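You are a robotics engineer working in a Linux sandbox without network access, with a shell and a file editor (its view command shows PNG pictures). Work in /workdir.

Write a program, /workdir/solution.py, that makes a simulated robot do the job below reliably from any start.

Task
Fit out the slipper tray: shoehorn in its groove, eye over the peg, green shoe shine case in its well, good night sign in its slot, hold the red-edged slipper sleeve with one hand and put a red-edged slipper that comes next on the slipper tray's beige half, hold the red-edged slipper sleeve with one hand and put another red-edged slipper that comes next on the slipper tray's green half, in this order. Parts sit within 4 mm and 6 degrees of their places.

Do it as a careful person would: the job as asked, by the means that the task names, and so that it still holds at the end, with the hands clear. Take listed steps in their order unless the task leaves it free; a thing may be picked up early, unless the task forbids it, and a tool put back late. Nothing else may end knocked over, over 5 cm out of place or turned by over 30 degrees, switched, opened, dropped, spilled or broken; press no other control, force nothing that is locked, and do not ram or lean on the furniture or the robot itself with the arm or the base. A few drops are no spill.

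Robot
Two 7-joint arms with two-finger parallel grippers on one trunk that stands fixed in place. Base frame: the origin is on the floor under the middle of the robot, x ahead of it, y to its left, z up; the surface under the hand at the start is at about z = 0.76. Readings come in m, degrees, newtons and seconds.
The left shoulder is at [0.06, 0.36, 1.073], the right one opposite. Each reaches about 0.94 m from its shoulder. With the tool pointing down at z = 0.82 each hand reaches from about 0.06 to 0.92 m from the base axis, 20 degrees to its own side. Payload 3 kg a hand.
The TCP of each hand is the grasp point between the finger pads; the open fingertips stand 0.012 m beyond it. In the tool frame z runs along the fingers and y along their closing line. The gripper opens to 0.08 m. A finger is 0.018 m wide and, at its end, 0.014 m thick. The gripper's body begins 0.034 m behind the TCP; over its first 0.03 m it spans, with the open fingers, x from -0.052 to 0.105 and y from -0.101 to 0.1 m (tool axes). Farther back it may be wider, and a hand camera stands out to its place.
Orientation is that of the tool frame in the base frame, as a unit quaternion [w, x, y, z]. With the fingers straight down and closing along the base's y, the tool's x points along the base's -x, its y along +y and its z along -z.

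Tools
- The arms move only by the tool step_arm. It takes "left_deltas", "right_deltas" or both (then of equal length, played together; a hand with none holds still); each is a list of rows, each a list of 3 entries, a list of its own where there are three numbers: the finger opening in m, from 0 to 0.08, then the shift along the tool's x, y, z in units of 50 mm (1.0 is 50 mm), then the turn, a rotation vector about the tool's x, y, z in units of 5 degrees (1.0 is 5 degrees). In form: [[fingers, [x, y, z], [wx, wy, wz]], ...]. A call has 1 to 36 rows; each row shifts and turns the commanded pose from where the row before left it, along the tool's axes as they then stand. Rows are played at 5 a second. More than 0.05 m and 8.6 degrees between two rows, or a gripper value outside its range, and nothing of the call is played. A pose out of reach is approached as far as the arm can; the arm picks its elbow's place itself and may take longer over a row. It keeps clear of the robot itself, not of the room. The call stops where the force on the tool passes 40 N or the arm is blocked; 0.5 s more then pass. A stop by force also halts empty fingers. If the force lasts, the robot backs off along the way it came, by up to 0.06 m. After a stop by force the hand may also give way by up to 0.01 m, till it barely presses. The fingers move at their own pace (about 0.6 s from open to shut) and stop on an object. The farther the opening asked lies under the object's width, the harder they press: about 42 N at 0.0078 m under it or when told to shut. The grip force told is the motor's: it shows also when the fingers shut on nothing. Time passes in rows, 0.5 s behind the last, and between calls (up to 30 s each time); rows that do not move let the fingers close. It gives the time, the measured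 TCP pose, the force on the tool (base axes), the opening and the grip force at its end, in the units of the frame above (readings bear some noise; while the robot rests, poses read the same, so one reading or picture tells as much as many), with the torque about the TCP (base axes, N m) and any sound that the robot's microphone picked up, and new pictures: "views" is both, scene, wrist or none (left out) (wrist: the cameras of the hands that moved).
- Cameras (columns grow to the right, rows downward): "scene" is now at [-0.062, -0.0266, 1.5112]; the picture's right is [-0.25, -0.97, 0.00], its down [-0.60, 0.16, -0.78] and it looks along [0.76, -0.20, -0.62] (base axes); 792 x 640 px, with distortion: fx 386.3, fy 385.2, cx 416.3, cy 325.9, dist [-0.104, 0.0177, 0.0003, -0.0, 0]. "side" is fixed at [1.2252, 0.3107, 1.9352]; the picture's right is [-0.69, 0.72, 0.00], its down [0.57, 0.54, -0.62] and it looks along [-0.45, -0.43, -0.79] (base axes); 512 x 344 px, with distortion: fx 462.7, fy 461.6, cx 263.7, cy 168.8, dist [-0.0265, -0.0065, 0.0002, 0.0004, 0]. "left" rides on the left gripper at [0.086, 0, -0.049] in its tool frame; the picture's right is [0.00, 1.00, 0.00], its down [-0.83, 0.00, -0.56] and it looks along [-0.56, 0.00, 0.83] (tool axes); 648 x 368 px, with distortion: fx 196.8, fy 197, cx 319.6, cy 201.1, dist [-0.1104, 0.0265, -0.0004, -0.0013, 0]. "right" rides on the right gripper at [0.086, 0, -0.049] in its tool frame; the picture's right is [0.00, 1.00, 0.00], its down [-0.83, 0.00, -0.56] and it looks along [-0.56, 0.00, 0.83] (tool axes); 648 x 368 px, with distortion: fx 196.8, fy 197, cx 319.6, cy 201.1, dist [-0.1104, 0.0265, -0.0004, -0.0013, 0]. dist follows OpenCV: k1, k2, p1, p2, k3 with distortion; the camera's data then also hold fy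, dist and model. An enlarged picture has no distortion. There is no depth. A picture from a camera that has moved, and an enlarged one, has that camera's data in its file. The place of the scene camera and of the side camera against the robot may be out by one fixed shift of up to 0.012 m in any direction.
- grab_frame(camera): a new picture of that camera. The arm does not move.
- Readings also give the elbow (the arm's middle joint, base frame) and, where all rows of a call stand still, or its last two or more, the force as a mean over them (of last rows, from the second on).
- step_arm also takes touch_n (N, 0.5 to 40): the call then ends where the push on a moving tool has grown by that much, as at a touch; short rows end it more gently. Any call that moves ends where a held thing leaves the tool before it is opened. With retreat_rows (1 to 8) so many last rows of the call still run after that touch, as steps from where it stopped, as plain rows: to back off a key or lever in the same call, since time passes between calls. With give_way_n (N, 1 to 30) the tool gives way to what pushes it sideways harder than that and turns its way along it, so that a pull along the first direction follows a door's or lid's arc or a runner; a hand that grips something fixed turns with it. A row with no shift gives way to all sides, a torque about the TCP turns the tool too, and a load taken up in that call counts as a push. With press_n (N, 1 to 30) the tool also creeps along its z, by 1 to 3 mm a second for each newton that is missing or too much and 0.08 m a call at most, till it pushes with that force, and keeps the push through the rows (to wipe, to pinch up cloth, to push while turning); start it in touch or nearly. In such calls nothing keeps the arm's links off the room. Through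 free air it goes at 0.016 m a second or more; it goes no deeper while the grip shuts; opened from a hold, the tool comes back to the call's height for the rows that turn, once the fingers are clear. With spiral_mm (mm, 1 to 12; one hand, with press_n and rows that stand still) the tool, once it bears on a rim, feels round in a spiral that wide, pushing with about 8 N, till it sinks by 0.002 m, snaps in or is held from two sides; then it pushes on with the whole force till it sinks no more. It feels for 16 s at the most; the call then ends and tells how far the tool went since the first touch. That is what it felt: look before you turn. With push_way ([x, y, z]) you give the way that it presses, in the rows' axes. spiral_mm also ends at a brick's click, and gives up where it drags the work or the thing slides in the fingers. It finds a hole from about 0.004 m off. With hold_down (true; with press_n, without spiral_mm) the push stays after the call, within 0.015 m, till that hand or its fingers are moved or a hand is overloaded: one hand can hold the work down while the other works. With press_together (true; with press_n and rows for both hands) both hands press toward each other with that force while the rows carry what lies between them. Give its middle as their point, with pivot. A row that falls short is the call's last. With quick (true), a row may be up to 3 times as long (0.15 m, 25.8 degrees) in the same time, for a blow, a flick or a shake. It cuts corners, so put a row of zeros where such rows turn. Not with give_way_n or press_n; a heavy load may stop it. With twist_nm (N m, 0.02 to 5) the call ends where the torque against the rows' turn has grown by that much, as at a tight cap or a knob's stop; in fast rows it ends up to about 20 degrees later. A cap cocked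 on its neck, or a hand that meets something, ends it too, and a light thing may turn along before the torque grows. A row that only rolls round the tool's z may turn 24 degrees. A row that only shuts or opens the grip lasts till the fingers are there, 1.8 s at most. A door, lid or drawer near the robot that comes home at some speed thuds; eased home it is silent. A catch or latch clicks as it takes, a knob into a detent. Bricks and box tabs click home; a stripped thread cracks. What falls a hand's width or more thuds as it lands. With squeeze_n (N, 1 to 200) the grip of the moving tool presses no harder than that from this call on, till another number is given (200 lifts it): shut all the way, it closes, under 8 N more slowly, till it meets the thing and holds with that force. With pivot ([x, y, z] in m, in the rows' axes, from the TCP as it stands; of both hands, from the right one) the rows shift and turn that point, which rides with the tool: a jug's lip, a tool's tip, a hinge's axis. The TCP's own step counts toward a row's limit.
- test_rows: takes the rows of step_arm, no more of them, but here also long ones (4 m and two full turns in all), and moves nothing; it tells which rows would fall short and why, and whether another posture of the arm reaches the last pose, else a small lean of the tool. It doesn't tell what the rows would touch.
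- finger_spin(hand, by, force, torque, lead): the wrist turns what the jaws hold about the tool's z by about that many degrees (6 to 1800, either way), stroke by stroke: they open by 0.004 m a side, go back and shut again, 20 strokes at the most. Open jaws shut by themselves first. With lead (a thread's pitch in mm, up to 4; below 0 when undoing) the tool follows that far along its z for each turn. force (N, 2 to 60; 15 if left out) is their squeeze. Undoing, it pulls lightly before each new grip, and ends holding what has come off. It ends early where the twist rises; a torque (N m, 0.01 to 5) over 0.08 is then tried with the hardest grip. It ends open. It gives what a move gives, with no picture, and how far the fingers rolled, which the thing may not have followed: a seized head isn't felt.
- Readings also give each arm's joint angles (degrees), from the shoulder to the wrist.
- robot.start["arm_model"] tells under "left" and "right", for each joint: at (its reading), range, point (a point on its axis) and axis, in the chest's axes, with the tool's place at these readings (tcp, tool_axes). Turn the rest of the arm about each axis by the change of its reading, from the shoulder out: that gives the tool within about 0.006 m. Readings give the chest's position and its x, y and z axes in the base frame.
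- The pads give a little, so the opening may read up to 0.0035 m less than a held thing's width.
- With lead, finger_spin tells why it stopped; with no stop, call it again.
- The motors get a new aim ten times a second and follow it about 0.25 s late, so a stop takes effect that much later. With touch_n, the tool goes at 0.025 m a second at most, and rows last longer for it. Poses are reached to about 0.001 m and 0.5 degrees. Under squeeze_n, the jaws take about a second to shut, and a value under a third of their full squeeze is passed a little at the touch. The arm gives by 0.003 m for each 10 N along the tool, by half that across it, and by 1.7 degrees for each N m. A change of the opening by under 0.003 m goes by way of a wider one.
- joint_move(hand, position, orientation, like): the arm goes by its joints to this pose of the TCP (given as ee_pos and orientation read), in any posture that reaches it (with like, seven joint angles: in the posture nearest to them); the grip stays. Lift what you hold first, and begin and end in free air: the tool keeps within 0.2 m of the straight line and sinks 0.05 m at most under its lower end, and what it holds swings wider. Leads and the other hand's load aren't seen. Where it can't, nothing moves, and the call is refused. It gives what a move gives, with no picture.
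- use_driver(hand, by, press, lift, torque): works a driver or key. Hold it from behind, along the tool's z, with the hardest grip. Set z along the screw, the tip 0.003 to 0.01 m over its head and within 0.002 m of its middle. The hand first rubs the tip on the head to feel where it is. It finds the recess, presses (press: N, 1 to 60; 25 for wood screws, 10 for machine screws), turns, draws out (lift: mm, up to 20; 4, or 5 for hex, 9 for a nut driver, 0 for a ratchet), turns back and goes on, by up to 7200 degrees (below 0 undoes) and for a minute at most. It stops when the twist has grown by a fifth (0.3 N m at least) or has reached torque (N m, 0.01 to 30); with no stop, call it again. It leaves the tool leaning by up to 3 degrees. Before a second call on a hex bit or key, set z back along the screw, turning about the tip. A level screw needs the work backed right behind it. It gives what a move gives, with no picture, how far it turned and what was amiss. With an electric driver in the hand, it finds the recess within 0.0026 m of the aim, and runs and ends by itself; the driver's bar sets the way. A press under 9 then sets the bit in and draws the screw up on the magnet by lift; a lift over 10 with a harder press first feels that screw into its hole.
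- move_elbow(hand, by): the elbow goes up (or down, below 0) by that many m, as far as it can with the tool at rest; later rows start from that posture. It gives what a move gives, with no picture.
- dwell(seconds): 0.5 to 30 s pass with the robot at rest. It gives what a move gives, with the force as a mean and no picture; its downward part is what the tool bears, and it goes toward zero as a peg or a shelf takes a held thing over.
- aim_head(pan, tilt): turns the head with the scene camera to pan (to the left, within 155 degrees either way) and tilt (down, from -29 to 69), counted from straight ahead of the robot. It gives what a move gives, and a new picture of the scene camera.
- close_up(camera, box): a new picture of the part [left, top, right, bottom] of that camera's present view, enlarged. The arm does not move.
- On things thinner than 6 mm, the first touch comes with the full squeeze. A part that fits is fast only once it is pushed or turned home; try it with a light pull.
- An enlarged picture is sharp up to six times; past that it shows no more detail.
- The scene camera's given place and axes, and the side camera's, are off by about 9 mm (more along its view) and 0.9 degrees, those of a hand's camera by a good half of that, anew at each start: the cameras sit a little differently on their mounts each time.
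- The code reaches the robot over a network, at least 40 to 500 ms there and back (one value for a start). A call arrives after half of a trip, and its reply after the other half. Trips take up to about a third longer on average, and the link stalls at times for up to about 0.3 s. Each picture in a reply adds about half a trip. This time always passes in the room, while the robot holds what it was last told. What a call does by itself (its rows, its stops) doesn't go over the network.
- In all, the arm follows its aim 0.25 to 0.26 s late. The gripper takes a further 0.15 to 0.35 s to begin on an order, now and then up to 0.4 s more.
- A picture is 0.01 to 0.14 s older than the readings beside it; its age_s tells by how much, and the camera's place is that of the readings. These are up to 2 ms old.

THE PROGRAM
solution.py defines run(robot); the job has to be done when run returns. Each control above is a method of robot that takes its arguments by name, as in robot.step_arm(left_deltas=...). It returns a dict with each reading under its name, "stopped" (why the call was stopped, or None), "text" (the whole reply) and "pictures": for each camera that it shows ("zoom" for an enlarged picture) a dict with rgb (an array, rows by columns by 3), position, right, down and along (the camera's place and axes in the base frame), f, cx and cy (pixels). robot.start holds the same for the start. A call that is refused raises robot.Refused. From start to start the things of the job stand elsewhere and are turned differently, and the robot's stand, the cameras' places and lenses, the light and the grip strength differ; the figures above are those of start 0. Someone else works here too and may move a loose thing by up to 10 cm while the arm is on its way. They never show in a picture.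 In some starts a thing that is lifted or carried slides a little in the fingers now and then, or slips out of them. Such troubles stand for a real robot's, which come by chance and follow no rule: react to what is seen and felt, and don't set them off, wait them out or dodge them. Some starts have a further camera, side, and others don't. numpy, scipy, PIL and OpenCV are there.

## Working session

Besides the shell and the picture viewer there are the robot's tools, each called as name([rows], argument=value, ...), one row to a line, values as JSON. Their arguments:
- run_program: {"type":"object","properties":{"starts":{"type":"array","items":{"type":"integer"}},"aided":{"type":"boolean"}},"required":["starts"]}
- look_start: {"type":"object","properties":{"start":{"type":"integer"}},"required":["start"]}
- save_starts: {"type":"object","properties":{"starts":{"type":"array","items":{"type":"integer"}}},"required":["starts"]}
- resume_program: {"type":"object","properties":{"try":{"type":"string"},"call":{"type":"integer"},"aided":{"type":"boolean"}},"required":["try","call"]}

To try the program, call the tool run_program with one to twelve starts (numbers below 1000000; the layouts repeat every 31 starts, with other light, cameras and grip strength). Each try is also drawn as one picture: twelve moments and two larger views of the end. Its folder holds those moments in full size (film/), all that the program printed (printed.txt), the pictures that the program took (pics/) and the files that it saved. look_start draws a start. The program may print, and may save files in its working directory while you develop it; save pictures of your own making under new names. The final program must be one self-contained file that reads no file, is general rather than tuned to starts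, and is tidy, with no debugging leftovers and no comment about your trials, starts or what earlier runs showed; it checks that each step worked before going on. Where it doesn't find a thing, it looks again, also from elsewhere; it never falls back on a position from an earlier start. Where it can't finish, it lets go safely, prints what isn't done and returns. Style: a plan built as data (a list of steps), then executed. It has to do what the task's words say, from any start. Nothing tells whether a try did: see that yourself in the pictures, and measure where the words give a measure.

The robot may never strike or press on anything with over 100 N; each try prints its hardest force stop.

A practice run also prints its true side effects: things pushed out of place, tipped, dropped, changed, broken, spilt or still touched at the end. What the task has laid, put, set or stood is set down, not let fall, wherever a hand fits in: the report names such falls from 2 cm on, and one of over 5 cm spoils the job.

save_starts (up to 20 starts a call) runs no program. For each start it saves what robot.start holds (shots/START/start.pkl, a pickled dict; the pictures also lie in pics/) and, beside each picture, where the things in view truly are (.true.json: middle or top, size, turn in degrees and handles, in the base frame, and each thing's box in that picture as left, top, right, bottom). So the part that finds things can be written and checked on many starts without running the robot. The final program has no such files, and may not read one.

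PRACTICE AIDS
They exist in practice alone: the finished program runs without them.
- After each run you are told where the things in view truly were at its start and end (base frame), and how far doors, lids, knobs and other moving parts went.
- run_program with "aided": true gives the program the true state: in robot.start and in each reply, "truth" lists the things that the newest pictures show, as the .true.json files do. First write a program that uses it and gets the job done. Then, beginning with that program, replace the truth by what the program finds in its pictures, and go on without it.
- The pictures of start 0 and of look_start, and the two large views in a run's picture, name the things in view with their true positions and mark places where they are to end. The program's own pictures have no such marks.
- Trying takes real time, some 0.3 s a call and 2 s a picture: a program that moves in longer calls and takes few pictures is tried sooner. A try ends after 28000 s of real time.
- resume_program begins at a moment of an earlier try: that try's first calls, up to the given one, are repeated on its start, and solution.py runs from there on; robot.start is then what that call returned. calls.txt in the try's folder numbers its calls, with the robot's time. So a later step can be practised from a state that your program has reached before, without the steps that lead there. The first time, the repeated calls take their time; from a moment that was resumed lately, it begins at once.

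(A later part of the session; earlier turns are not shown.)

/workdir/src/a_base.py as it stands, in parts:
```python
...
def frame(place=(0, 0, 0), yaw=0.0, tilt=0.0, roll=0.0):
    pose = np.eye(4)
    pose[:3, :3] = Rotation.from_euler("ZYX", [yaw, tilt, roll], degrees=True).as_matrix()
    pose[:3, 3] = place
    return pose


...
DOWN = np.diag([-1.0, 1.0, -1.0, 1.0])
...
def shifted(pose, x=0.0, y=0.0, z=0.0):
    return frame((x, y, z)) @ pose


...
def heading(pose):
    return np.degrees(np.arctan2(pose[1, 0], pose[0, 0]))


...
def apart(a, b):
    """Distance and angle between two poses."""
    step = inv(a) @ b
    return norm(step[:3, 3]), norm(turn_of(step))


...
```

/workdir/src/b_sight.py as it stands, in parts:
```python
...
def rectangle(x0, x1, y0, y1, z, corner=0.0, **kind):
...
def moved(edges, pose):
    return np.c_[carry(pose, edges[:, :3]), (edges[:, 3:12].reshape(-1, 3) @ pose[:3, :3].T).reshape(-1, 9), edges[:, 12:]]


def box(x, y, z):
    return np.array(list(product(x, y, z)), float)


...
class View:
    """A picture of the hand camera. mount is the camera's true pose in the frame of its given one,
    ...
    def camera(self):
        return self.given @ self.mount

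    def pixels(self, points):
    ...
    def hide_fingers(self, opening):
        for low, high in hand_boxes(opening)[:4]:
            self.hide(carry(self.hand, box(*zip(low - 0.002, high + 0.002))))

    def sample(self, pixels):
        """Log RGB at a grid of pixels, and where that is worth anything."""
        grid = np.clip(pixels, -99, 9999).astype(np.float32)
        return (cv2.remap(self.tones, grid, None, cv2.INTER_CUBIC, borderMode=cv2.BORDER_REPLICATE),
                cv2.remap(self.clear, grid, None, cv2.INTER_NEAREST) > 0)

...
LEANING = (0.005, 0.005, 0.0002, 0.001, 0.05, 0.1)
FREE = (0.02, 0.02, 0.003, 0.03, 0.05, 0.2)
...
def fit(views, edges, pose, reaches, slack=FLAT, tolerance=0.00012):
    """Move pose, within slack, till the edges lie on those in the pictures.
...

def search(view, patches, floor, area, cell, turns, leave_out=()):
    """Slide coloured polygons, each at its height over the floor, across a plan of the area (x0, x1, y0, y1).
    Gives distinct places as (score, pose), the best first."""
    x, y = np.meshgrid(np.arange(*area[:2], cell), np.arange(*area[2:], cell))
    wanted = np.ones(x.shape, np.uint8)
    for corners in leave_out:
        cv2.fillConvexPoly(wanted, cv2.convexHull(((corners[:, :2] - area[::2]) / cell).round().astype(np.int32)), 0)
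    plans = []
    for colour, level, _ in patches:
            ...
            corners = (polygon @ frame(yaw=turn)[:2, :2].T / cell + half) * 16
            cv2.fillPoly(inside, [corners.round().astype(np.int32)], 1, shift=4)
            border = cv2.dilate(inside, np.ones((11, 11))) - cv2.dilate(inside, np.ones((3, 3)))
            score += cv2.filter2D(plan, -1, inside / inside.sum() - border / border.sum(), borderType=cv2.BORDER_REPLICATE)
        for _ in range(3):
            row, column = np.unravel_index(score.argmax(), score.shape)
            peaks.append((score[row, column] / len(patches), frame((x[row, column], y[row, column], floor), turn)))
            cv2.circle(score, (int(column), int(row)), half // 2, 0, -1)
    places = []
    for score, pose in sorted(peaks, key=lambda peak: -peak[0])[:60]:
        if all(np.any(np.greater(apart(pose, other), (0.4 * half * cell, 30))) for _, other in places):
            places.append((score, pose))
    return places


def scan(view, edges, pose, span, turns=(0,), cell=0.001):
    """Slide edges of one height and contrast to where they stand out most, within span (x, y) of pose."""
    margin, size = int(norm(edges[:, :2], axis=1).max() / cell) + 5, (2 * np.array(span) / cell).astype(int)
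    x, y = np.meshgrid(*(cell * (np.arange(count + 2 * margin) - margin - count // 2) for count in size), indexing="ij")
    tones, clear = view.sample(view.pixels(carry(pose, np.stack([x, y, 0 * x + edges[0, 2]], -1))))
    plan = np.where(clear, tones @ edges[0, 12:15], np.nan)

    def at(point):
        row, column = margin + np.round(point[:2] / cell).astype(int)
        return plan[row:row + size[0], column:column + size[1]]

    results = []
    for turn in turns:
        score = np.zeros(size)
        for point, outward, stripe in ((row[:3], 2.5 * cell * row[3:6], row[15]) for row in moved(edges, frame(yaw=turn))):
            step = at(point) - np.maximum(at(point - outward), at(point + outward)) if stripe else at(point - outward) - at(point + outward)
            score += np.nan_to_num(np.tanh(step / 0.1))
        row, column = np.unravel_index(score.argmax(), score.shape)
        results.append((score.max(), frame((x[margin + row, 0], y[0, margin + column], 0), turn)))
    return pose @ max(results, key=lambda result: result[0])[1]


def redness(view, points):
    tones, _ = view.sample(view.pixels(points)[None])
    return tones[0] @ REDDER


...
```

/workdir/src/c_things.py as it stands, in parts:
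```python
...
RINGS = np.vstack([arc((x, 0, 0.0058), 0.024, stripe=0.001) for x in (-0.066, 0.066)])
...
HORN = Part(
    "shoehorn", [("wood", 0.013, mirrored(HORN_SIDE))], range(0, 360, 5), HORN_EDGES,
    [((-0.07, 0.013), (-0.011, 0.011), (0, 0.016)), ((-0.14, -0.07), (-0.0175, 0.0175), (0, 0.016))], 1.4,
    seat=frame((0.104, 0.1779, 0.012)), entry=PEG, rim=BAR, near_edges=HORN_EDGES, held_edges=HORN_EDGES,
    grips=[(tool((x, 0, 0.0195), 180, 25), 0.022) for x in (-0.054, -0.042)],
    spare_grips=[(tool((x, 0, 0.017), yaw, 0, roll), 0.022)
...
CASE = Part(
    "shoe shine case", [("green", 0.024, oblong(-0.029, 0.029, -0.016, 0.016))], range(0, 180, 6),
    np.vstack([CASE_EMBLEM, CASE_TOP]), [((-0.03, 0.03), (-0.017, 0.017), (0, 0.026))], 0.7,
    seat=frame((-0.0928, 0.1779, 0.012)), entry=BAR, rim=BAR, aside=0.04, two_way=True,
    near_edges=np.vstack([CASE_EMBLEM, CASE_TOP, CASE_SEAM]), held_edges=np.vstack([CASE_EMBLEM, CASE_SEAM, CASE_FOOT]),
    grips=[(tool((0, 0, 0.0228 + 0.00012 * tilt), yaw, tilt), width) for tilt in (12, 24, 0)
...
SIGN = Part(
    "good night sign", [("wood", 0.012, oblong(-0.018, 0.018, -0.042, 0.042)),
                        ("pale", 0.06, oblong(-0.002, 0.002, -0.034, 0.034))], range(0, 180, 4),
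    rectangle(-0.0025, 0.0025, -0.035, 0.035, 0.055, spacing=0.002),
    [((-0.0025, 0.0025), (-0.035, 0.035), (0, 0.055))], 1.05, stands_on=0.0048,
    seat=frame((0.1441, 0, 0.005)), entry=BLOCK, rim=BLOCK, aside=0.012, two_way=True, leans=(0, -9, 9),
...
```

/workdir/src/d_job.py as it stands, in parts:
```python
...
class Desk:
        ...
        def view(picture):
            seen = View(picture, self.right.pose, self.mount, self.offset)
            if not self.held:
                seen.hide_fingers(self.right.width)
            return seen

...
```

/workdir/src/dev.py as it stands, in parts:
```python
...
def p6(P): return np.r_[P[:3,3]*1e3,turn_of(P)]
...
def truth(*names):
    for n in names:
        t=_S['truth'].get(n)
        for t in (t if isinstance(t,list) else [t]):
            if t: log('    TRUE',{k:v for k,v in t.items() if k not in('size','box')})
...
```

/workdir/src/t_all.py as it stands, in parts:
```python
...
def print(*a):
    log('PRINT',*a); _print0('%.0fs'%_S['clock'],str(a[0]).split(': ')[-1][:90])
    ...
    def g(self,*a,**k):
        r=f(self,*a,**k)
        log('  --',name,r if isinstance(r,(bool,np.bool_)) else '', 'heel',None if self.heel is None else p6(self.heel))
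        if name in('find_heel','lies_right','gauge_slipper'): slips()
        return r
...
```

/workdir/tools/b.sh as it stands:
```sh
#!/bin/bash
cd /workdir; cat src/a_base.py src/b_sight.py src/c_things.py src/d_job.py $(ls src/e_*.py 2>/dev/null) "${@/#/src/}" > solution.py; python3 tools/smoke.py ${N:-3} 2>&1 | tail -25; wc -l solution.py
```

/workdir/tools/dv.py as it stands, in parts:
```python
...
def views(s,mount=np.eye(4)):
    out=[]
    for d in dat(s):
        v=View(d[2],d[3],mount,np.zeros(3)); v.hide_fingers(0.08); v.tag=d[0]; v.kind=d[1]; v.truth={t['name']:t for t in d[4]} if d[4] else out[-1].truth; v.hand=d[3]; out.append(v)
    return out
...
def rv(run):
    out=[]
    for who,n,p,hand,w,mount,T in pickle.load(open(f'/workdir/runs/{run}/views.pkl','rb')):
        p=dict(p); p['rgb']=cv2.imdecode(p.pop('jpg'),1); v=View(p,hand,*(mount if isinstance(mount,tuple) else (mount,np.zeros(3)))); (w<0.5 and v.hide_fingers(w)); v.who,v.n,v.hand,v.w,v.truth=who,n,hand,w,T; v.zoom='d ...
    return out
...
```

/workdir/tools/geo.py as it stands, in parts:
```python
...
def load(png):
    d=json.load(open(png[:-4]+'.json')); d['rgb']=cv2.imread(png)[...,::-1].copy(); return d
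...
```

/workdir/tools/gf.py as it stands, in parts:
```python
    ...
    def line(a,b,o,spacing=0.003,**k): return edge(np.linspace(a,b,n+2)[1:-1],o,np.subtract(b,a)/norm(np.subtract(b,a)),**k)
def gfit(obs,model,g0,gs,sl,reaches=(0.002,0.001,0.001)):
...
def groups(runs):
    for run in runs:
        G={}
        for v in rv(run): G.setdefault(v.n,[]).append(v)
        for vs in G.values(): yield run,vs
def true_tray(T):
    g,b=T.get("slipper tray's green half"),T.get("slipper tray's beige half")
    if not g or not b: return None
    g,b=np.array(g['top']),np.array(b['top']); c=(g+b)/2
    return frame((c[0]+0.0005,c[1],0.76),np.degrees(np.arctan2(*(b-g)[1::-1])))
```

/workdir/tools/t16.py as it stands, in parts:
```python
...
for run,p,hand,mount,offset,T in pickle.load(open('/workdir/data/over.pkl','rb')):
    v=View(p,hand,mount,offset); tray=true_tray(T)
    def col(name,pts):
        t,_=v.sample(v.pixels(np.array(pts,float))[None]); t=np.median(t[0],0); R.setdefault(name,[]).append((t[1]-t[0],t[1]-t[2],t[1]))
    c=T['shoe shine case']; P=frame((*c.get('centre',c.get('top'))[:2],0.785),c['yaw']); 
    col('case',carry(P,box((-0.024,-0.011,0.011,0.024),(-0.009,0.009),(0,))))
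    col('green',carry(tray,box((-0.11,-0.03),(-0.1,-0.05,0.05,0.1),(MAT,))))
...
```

```bash
cd /workdir; cp -r src /tmp/src_031; python3 - <<'E'
import re
s=open('src/b_sight.py').read()
a=s.index('def scan('); b=s.index('def redness(')
s=s[:a]+'''def scan(view, edges, pose, span, turns=(0,), cell=0.002):
    """Slide and turn the edges within span (x, y) of pose. Gives distinct poses at which they stand out, the best first."""
    shifts = box(*(np.arange(-half, half + cell / 2, cell) for half in span), (0,)) @ pose[:3, :3].T
    peaks = []
    for turn in turns:
        turned = pose @ frame(yaw=turn)
        points, outward, _, shows_from, contrast, stripe = np.hsplit(moved(edges, turned), (3, 6, 9, 12, 15))
        inside, centre, outside = (view.sample(view.pixels(shifts[:, None] + points + side * outward))
                                   for side in (-0.0025, 0, 0.0025))
        seen = inside[1] & outside[1] & (((view.camera[:3, 3] - points) * shows_from).sum(1) >= 0)
        inside, centre, outside = ((tones * contrast).sum(-1) for tones, _ in (inside, centre, outside))
        step = np.where(stripe.T, centre - np.maximum(inside, outside), inside - outside)
        score = (seen * np.tanh(step / 0.1)).sum(1)
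        for _ in range(2):
            peaks.append((score.max(), shifted(turned, *shifts[score.argmax()])))
            score[norm(shifts - shifts[score.argmax()], axis=1) < 0.008] = -np.inf
    return [pose for _, pose in distinct(peaks, 0.008, 12)]


'''+s[b:]
s=s.replace('''    places = []
    for score, pose in sorted(peaks, key=lambda peak: -peak[0])[:60]:
        if all(np.any(np.greater(apart(pose, other), (0.4 * half * cell, 30))) for _, other in places):
            places.append((score, pose))
    return places
''','''    return distinct(peaks, 0.4 * half * cell, 30)
''')
s=s.replace('''def search(''','''def distinct(peaks, distance, angle):
    """Of (score, pose) pairs that lie close together the best one only, in the order of their scores."""
    places = []
    for score, pose in sorted(peaks, key=lambda peak: -peak[0])[:60]:
        if all(np.any(np.greater(apart(pose, other), (distance, angle))) for _, other in places):
            places.append((score, pose))
    return places


def search(''')
open('src/b_sight.py','w').write(s)
E
cat > tools/t18.py <<'E'
exec(open('/workdir/tools/gf.py').read())
H=moved(rectangle(-0.018,0.018,-0.042,0.042,0.015,hides_wall=True),frame((0,0,-0.0048)))
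H2=moved(rectangle(-0.018,0.018,-0.042,0.042,0.015,hides_wall=True,contrast=(0.2,0.8,-0.7)),frame((0,0,-0.0048)))
TOP=rectangle(-0.0025,0.0025,-0.035,0.035,0.055,spacing=0.002)
rs=np.random.RandomState(0); out={}
for run,n,who,p,hand,w,(mount,offset),T in pickle.load(open('/workdir/data/signviews.pkl','rb')):
    p=dict(p); p['rgb']=cv2.imdecode(p.pop('jpg'),1)
    v=View(p,hand,mount,offset); v.hide_fingers(w); t=T['good night sign']
    P=frame((*t['centre'][:2],0.7648),t['yaw']+90); G=P@frame((*rs.uniform(-0.025,0.025,2),0),rs.uniform(-20,20))
    for name,E in (('bright',np.vstack([TOP,H])),('yellow',np.vstack([TOP,H2]))):
        t0=time.time(); C=scan(v,E,G,(0.04,0.04),range(-30,31,6))[:4]
        F=[fit([v],E,c,(0.004,0.002),tolerance=0.0003) for c in C]
        ok=[norm(q[:2,3]-P[:2,3])<0.006 and abs(heading(inv(P)@q))<6 for q,s in F]; k=int(np.argmax([s for q,s in F]))
        out.setdefault(name,[]).append((ok[0],ok[k],F[k][1],max([s for (q,s),o in zip(F,ok) if not o]+[0]),time.time()-t0))
        if not ok[k] or F[k][1]<0.8: print(run,n,who,name,ok,np.round([s for q,s in F],2),t['tilt'])
for k,v in out.items(): v=np.array(v,float); print(k,len(v),v.mean(0),np.percentile(v[:,2],[5,25]),np.percentile(v[:,3],[75,95]))
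E
python3 tools/t18.py 2>&1 | grep -v Warn
```

```text
021_start11 3 survey yellow [np.True_, np.True_, np.False_, np.False_] [0.7  0.68 0.55 0.44] 0
021_start13 3 survey yellow [np.True_, np.True_, np.False_, np.False_] [0.67 0.71 0.38 0.47] 0
021_start21 3 survey yellow [np.True_, np.True_, np.True_, np.True_] [0.67 0.65 0.67 0.68] 0
021_start28 3 survey yellow [np.True_, np.False_, np.False_, np.False_] [0.65 0.56 0.57 0.62] 0
021_start6 3 survey yellow [np.True_, np.True_, np.False_, np.False_] [0.68 0.68 0.61 0.59] 0
022_start11 3 survey yellow [np.True_, np.True_, np.False_, np.False_] [0.66 0.69 0.49 0.38] 0
022_start13 3 survey yellow [np.True_, np.True_, np.False_, np.False_] [0.66 0.72 0.47 0.54] 0
022_start23 3 survey yellow [np.True_, np.True_, np.True_, np.True_] [0.71 0.73 0.7  0.72] 0
022_start5 3 survey yellow [np.True_, np.False_, np.False_, np.False_] [0.76 0.67 0.6  0.73] 0
022_start6 3 survey yellow [np.True_, np.True_, np.False_, np.False_] [0.7  0.74 0.63 0.62] 0
024_start13 3 survey yellow [np.True_, np.True_, np.True_, np.True_] [0.7  0.77 0.73 0.69] 0
024_start14 3 survey yellow [np.True_, np.True_, np.False_, np.False_] [0.7  0.7  0.6  0.62] 0
027_start13 3 survey yellow [np.True_, np.True_, np.True_, np.False_] [0.69 0.78 0.74 0.3 ] 0
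027_start14 3 survey yellow [np.True_, np.True_, np.False_, np.False_] [0.74 0.75 0.66 0.68] 0
031_start31 3 survey yellow [np.True_, np.True_, np.False_, np.False_] [0.72 0.76 0.53 0.43] 0
031_start31 39 survey yellow [np.True_, np.True_, np.True_, np.False_] [0.74 0.76 0.72 0.38] 0
031_start31 41 survey yellow [np.False_, np.True_, np.False_, np.True_] [0.6  0.68 0.56 0.68] 0
031_start31 43 survey bright [np.False_, np.True_, np.False_, np.False_] [0.66 0.79 0.54 0.57] 0
031_start31 43 survey yellow [np.True_, np.False_, np.False_, np.False_] [0.74 0.56 0.57 0.58] 0
031_start31 45 survey yellow [np.True_, np.True_, np.True_, np.False_] [0.73 0.77 0.77 0.49] 0
031_start33 66 pick yellow [np.True_, np.True_, np.False_, np.True_] [0.68 0.67 0.55 0.72] 0
031_start34 3 survey bright [np.False_, np.False_, np.True_, np.False_] [0.73 0.64 0.79 0.57] 0
031_start38 3 survey yellow [np.True_, np.False_, np.True_, np.False_] [0.79 0.79 0.77 0.63] 0
031_start38 59 pick bright [np.True_, np.False_, np.True_, np.True_] [0.79 0.66 0.52 0.37] 11
031_start38 59 pick yellow [np.True_, np.False_, np.False_, np.False_] [0.76 0.41 0.24 0.19] 11
031_start38 61 survey bright [np.False_, np.False_, np.False_, np.False_] [0.46 0.43 0.35 0.59] 11
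031_start38 61 survey yellow [np.False_, np.False_, np.False_, np.False_] [0.38 0.48 0.38 0.4 ] 11
031_start42 3 survey yellow [np.True_, np.True_, np.True_, np.False_] [0.62 0.69 0.65 0.45] 0
031_start42 75 pick yellow [np.True_, np.False_, np.False_, np.False_] [0.61 0.54 0.46 0.47] 0
031_start44 3 survey yellow [np.True_, np.True_, np.False_, np.False_] [0.65 0.69 0.44 0.4 ] 0
031_start44 84 pick yellow [np.True_, np.True_, np.True_, np.False_] [0.73 0.65 0.52 0.66] 0
031_start47 3 survey yellow [np.True_, np.True_, np.False_, np.True_] [0.7  0.77 0.55 0.76] 0
031_start47 70 pick bright [np.False_, np.False_, np.False_, np.True_] [0.35 0.33 0.43 0.68] 11
031_start47 70 pick yellow [np.False_, np.False_, np.False_, np.False_] [0.34 0.33 0.27 0.28] 11
031_start47 72 survey bright [np.False_, np.False_, np.False_, np.False_] [0.61 0.62 0.61 0.58] 11
031_start47 72 survey yellow [np.False_, np.False_, np.False_, np.False_] [0.45 0.43 0.38 0.36] 11
031_start51 3 survey yellow [np.False_, np.True_, np.False_, np.True_] [0.73 0.72 0.61 0.68] 0
031_start52 3 survey yellow [np.True_, np.True_, np.False_, np.False_] [0.66 0.71 0.54 0.38] 0
031_start52 57 pick yellow [np.True_, np.True_, np.True_, np.False_] [0.66 0.58 0.67 0.37] 0
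031_start56 78 survey bright [np.True_, np.False_, np.False_, np.False_] [0.82 0.52 0.84 0.56] 0
031_start56 78 survey yellow [np.True_, np.True_, np.False_, np.False_] [0.68 0.75 0.38 0.51] 0
031_start59 3 survey yellow [np.True_, np.False_, np.False_, np.False_] [0.74 0.71 0.64 0.62] 0
031_start59 59 pick bright [np.True_, np.False_, np.False_, np.False_] [0.59 0.45 0.41 0.26] 11
031_start59 59 pick yellow [np.True_, np.False_, np.False_, np.False_] [0.52 0.4  0.43 0.23] 11
bright 52 [0.88 0.94 0.94 0.74 0.85] [0.65 0.93] [0.82 0.88]
yellow 52 [0.88 0.92 0.75 0.52 0.87] [0.5 0.7] [0.65 0.79]
```

```bash
cd /workdir; cat > tools/t19.py <<'E'
exec(open('/workdir/tools/gf.py').read())
rs=np.random.RandomState(0)
def examine(views,part,expected):
    top=frame((expected@part.top)[:3,3],heading(expected)); out=[]
    for lean in part.leans:
        out.append(fit(views,part.near_edges,top@frame(tilt=lean)@inv(part.top),(0.005,0.003,0.0015,0.001),LEANING if part is SIGN else FREE))
        if out[-1][1]>0.72: break
    return max(out,key=lambda o:o[1])
for run in sorted(p.split('/')[-2] for p in glob.glob('/workdir/runs/031*/views.pkl')):
  k=0
  for _,vs in groups([run]):
    v=vs[0]
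    if v.who!='pick' or k>4: continue
    k+=1
    for part,name in((SIGN,'good night sign'),(CASE,'shoe shine case'),(HORN,'shoehorn')):
        t=v.truth[name]
        if part is HORN: P=frame((*t['centre'][:2],0.76),t['yaw']+90)@frame((0.063,0,0)); c=np.array(t['centre'][:2])
        else: P=frame((*t['centre'][:2],0.76+part.stands_on),t['yaw']+90); c=P[:2,3]
        if norm(c-v.hand[:2,3])>0.035 or t['tilt']>20: continue
        if part is SIGN and abs(heading(inv(P)@v.hand@DOWN))<90: P=P@frame(yaw=180)
        G=P@frame((*rs.uniform(-0.025,0.025,2),0),rs.uniform(-15,15)); t0=time.time()
        C=scan(v,part.near_edges,G,(0.04,0.04),range(-24,25,6))[:3]; R=[examine(vs[:1],part,c) for c in C]
        q,s=max(R,key=lambda r:r[1])
        print(run[-2:],v.n,name[:6],t['tilt'],np.round([r[1] for r in R],2),p6(inv(P)@q).round(1),'%.1fs'%(time.time()-t0))
E
python3 tools/t19.py 2>&1 | grep -v Warn
```

```text
31 31 shoeho 0 [1.   0.61 1.  ] [-0.1  0.7  0.7  0.   0.3  0.2] 0.5s
33 31 shoeho 0 [1.   0.69 0.4 ] [-0.  -0.  -0.6 -0.   1.3  0.3] 0.5s
33 49 shoe s 0 [0.98 0.98 0.6 ] [-0.8  0.3 -1.5  0.6 -0.6 -0.3] 0.8s
33 66 good n 0 [0.62 0.56 0.42] [-0.2  0.  -0.4  0.1 -0.7  0.2] 0.7s
34 23 shoeho 0 [1.   0.68 1.  ] [-0.1  0.1  0.7 -0.1  2.   0.2] 0.5s
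34 40 shoe s 0 [1.   0.95 1.  ] [ 2.9  0.2 -2.7 -0.7 -0.  -0.4] 0.7s
34 44 shoe s 0 [0.99 1.   0.68] [ 2.   0.5 -1.8 -0.4 -0.  -0.1] 0.7s
38 23 shoeho 0 [0.97 0.63 0.98] [-0.2  0.1  0.9 -0.1  1.2 -0. ] 0.4s
38 42 shoe s 0 [0.84 0.87 0.83] [ 1.   2.4 -1.7  3.1 -1.   0.7] 0.7s
38 59 good n 11 [0.88 0.89 0.42] [  5.2  -0.2   0.1  -0.8 -11.3   0.7] 0.5s
42 23 shoeho 0 [0.98 0.61 0.54] [-0.7 -0.5 -0.9  0.3  0.7 -0.2] 0.4s
42 40 shoe s 0 [0.96 0.97 0.96] [-1.   0.8 -1.3  0.7 -0.9 -0.7] 0.6s
42 58 shoe s 0 [0.89 0.88 0.34] [ 2.4  0.2 10.6 -0.2 -1.9 -1.7] 0.7s
42 75 good n 0 [0.74 0.49 0.39] [ 0.5  0.   0.  -0.  -0.3  0.6] 0.6s
44 31 shoeho 0 [1.   0.68 1.  ] [ 1.5  0.2 -0.4  0.1  0.1  0.3] 0.4s
44 38 shoeho 0 [1.   0.67 0.6 ] [ 1.8 -0.  -0.5 -0.2 -0.1  0.2] 0.4s
44 50 shoeho 0 [0.97 0.97 0.97] [ 0.7 -0.1  3.1 -0.1  0.6 -0. ] 0.4s
44 67 shoe s 0 [1.   0.98 0.6 ] [ 0.5  1.4 -0.6  1.9  0.1 -0.9] 0.6s
44 84 good n 0 [0.82 0.61 0.35] [-10.9   3.7   1.1   0.2  11.9  -0.3] 0.7s
47 23 shoeho 0 [0.98 0.54 0.26] [-1.   0.8 -1.2  0.1  1.9  0.1] 0.4s
47 42 shoe s 0 [0.99 1.   0.65] [-0.5  1.9 -1.6  0.2  0.1  0.3] 0.6s
47 46 shoe s 0 [0.78 0.79 0.61] [ 0.  -0.8 -1.  -0.6 -1.1  0.7] 0.6s
47 70 good n 11 [0.99 0.33 0.94] [  4.8  -0.2   0.2  -0.2 -11.1  -0. ] 0.5s
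47 76 good n 11 [0.85 0.44 0.51] [  4.8  -0.4   0.1  -0.1 -10.9   0.1] 0.6s
49 31 shoeho 0 [1.   0.54 0.37] [ 0.   1.  -0.9  0.1  0.8  0.3] 0.4s
49 43 shoeho 0 [1.   0.42 0.51] [ 0.1  0.  -1.2  0.1  0.8  0. ] 0.4s
49 60 shoe s 0 [0.99 1.   0.97] [-1.5  1.  -0.5  1.1  1.9 -0. ] 0.6s
49 87 shoe s 0 [0.61 0.61 0.77] [-6.1 -0.   5.9 -0.1  2.2 -0.4] 0.7s
49 105 good n 0 [0.8  0.57 0.52] [-0.1  0.5  0.   0.  -0.5 -0.2] 0.6s
51 31 shoeho 0 [1.   0.57 0.4 ] [0.1 0.  0.9 0.1 1.1 0.4] 0.4s
51 49 shoe s 0 [0.97 0.97 0.96] [ 1.1 -0.1 -2.6  0.2  1.3  0.6] 0.6s
52 23 shoeho 0 [1.   0.6  0.51] [-0.5  0.4 -0.8 -0.   1.1  0.4] 0.4s
52 40 shoe s 0 [0.92 0.92 0.92] [ 1.7  0.5 -3.1  0.7  1.5  0.4] 0.6s
52 57 good n 0 [0.67 0.45 0.73] [-11.   18.2  -0.   -1.1  11.6   0.1] 0.6s
56 23 shoeho 0 [1.   0.4  0.32] [-0.1  0.1 -2.3  0.   1.3  0.2] 0.4s
56 44 shoe s 0 [1.   0.99 0.99] [ 1.7 -0.3 -1.8  0.5  0.5  0.6] 0.6s
56 72 shoe s 0 [0.83 0.85 0.84] [ 1.6  0.4  9.8  0.2 -0.   1.8] 0.6s
59 23 shoeho 0 [1.   0.63 1.  ] [-1.3  0.7 -0.5  0.2  1.6  0.3] 0.4s
59 42 shoe s 0 [0.85 0.88 0.71] [-0.3  2.2 -1.7  1.5 -0.1  1.3] 0.6s
59 59 good n 11 [0.99 0.91 0.47] [  4.9   0.6   0.2  -0.  -10.8   0.5] 0.5s
59 63 good n 11 [0.82 0.78 0.28] [  5.2   0.1   0.1   0.2 -11.2   0.2] 0.5s
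```

```bash
cd /workdir; sed -i "s/0.785),c\['yaw'\])/0.785),c['yaw']+90)/; s/box((-0.024,-0.011,0.011,0.024),(-0.009,0.009),(0,))/box((-0.024,-0.011,0.011,0.024),(-0.011,0.011),(0,))/" tools/t16.py; sed -i 's/v=View(p,hand,mount,offset); tray/v=View(p,hand,mount,offset); v.mount=mount; tray/' tools/t16.py; python3 tools/t16.py | head -8; cat > tools/t20.py <<'E'
exec(open('/workdir/tools/gf.py').read())
ims=[]
for run,p,hand,mount,offset,T in pickle.load(open('/workdir/data/over.pkl','rb'))[-12:]:
    v=View(p,hand,mount,offset); c=T['shoe shine case']; u=v.pixels(np.array(c['centre'])[None])[0].astype(int)
    ims.append(cv2.resize(p['rgb'][u[1]-30:u[1]+60,u[0]-30:u[0]+30,::-1],None,fx=2,fy=2,interpolation=cv2.INTER_CUBIC))
cv2.imwrite('/workdir/view/a.png',np.hstack(ims))
E
python3 tools/t20.py
```

```text
case mean [0.08 0.15 4.63] min [0.02 0.09 4.11] max [0.15 0.21 5.04]
green mean [0.21 0.26 4.57] min [0.15 0.21 4.21] max [0.29 0.3  4.94]
beige mean [-0.13  0.33  4.88] min [-0.18  0.19  4.5 ] max [-0.07  0.37  5.1 ]
bar mean [-0.12  0.14  3.77] min [-0.16  0.1   3.43] max [-0.04  0.17  4.07]
horn mean [-0.24  0.5   4.85] min [-0.3   0.44  4.42] max [-0.2   0.55  5.21]
table mean [-0.14  0.59  3.95] min [-0.24  0.25  3.5 ] max [-0.02  0.79  4.27]
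case-green [-0.13 -0.1   0.06] [-0.19 -0.14 -0.3 ] [-0.05 -0.05  0.56]
horn-beige [-0.11  0.16 -0.03] [-0.17  0.11 -0.49] [-0.06  0.26  0.32]
```

View /workdir/view/a.png

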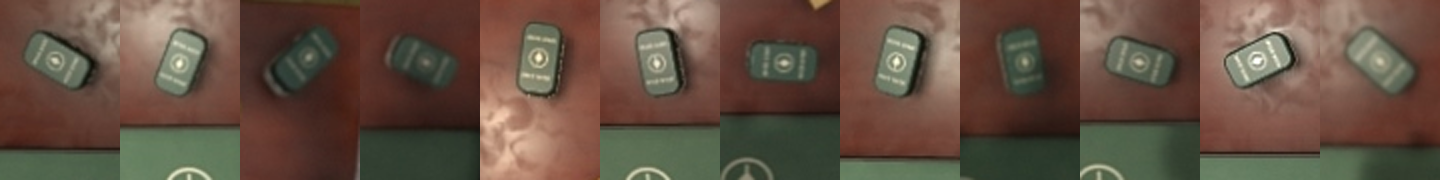

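```bash
cd /workdir; for r in 031_start33 027_start14 031_start49 031_start47; do tail -12 runs/$r/printed.txt | grep -iE "sleeve|side eff" | cut -c1-400; done; ls runs/031_start33/*.* | grep -v jpg; cat > tools/t21.py <<'E'
exec(open('/workdir/tools/gf.py').read())
obs=[]
for run in ('031_start33','031_start42','031_start47','031_start52','031_start56'):
    V=rv(run); raw=pickle.load(open(f'/workdir/runs/{run}/views.pkl','rb')); m,off=raw[6][5]
    vs=[]
    for v in V[1:5]: v.mount=m; v.given=shifted(v.given,*-off); vs.append(v)
    P,s=fit(vs,RINGS,true_tray(V[4].truth),(0.003,0.001),(0.01,0.01,0.002,0.0005,0.0005,0.05)); obs.append((vs,P))
def model(g): return [RINGS,line((-0.125,g[0],0.0057),(0.125,g[0],0.0057),(0,-1,0),hides_wall=True),line((g[1],-0.15,0.0057),(g[1],0.15,0.0057),(-1,0,0),hides_wall=True),line((g[2],-0.15,0.0057),(g[2],0.15,0.0057),(1,0,0),hides_wall=True)]
gfit(obs,model,[-152,-130.8,130.8],[3,3,3],(0.003,0.003,0.001,0.0005,0.0005,0.01))
E
python3 tools/t21.py; python3 - <<'E'
from PIL import Image
im=Image.open('/workdir/runs/031_start33/film.png'); im.crop((0,600,1280,1000)).save('/workdir/view/a.png')
E
```

```text
176s hold the sleeve and put a slipper on the beige half: the fingers met something on their way down to the heel
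193s hold the sleeve and put a slipper on the beige half: the fingers met something on their way down to the heel
238s hold the sleeve and put a slipper on the beige half: the slipper for the beige half does not lie right
297s hold the sleeve and put a slipper on the green half: the fingers met something on their way down to the heel
runs/031_start33/calls.txt
runs/031_start33/film.png
runs/031_start33/log.txt
runs/031_start33/printed.txt
runs/031_start33/solution.py
runs/031_start33/views.pkl
geom [-151.81 -130.51  130.77]
agree ['1440/1440', '743/744', '495/503', '704/704']
pose mean [-0.03 -0.01  0.15 -0.01  0.   -0.01] sd [0.05 0.04 0.06 0.01 0.   0.01]
```

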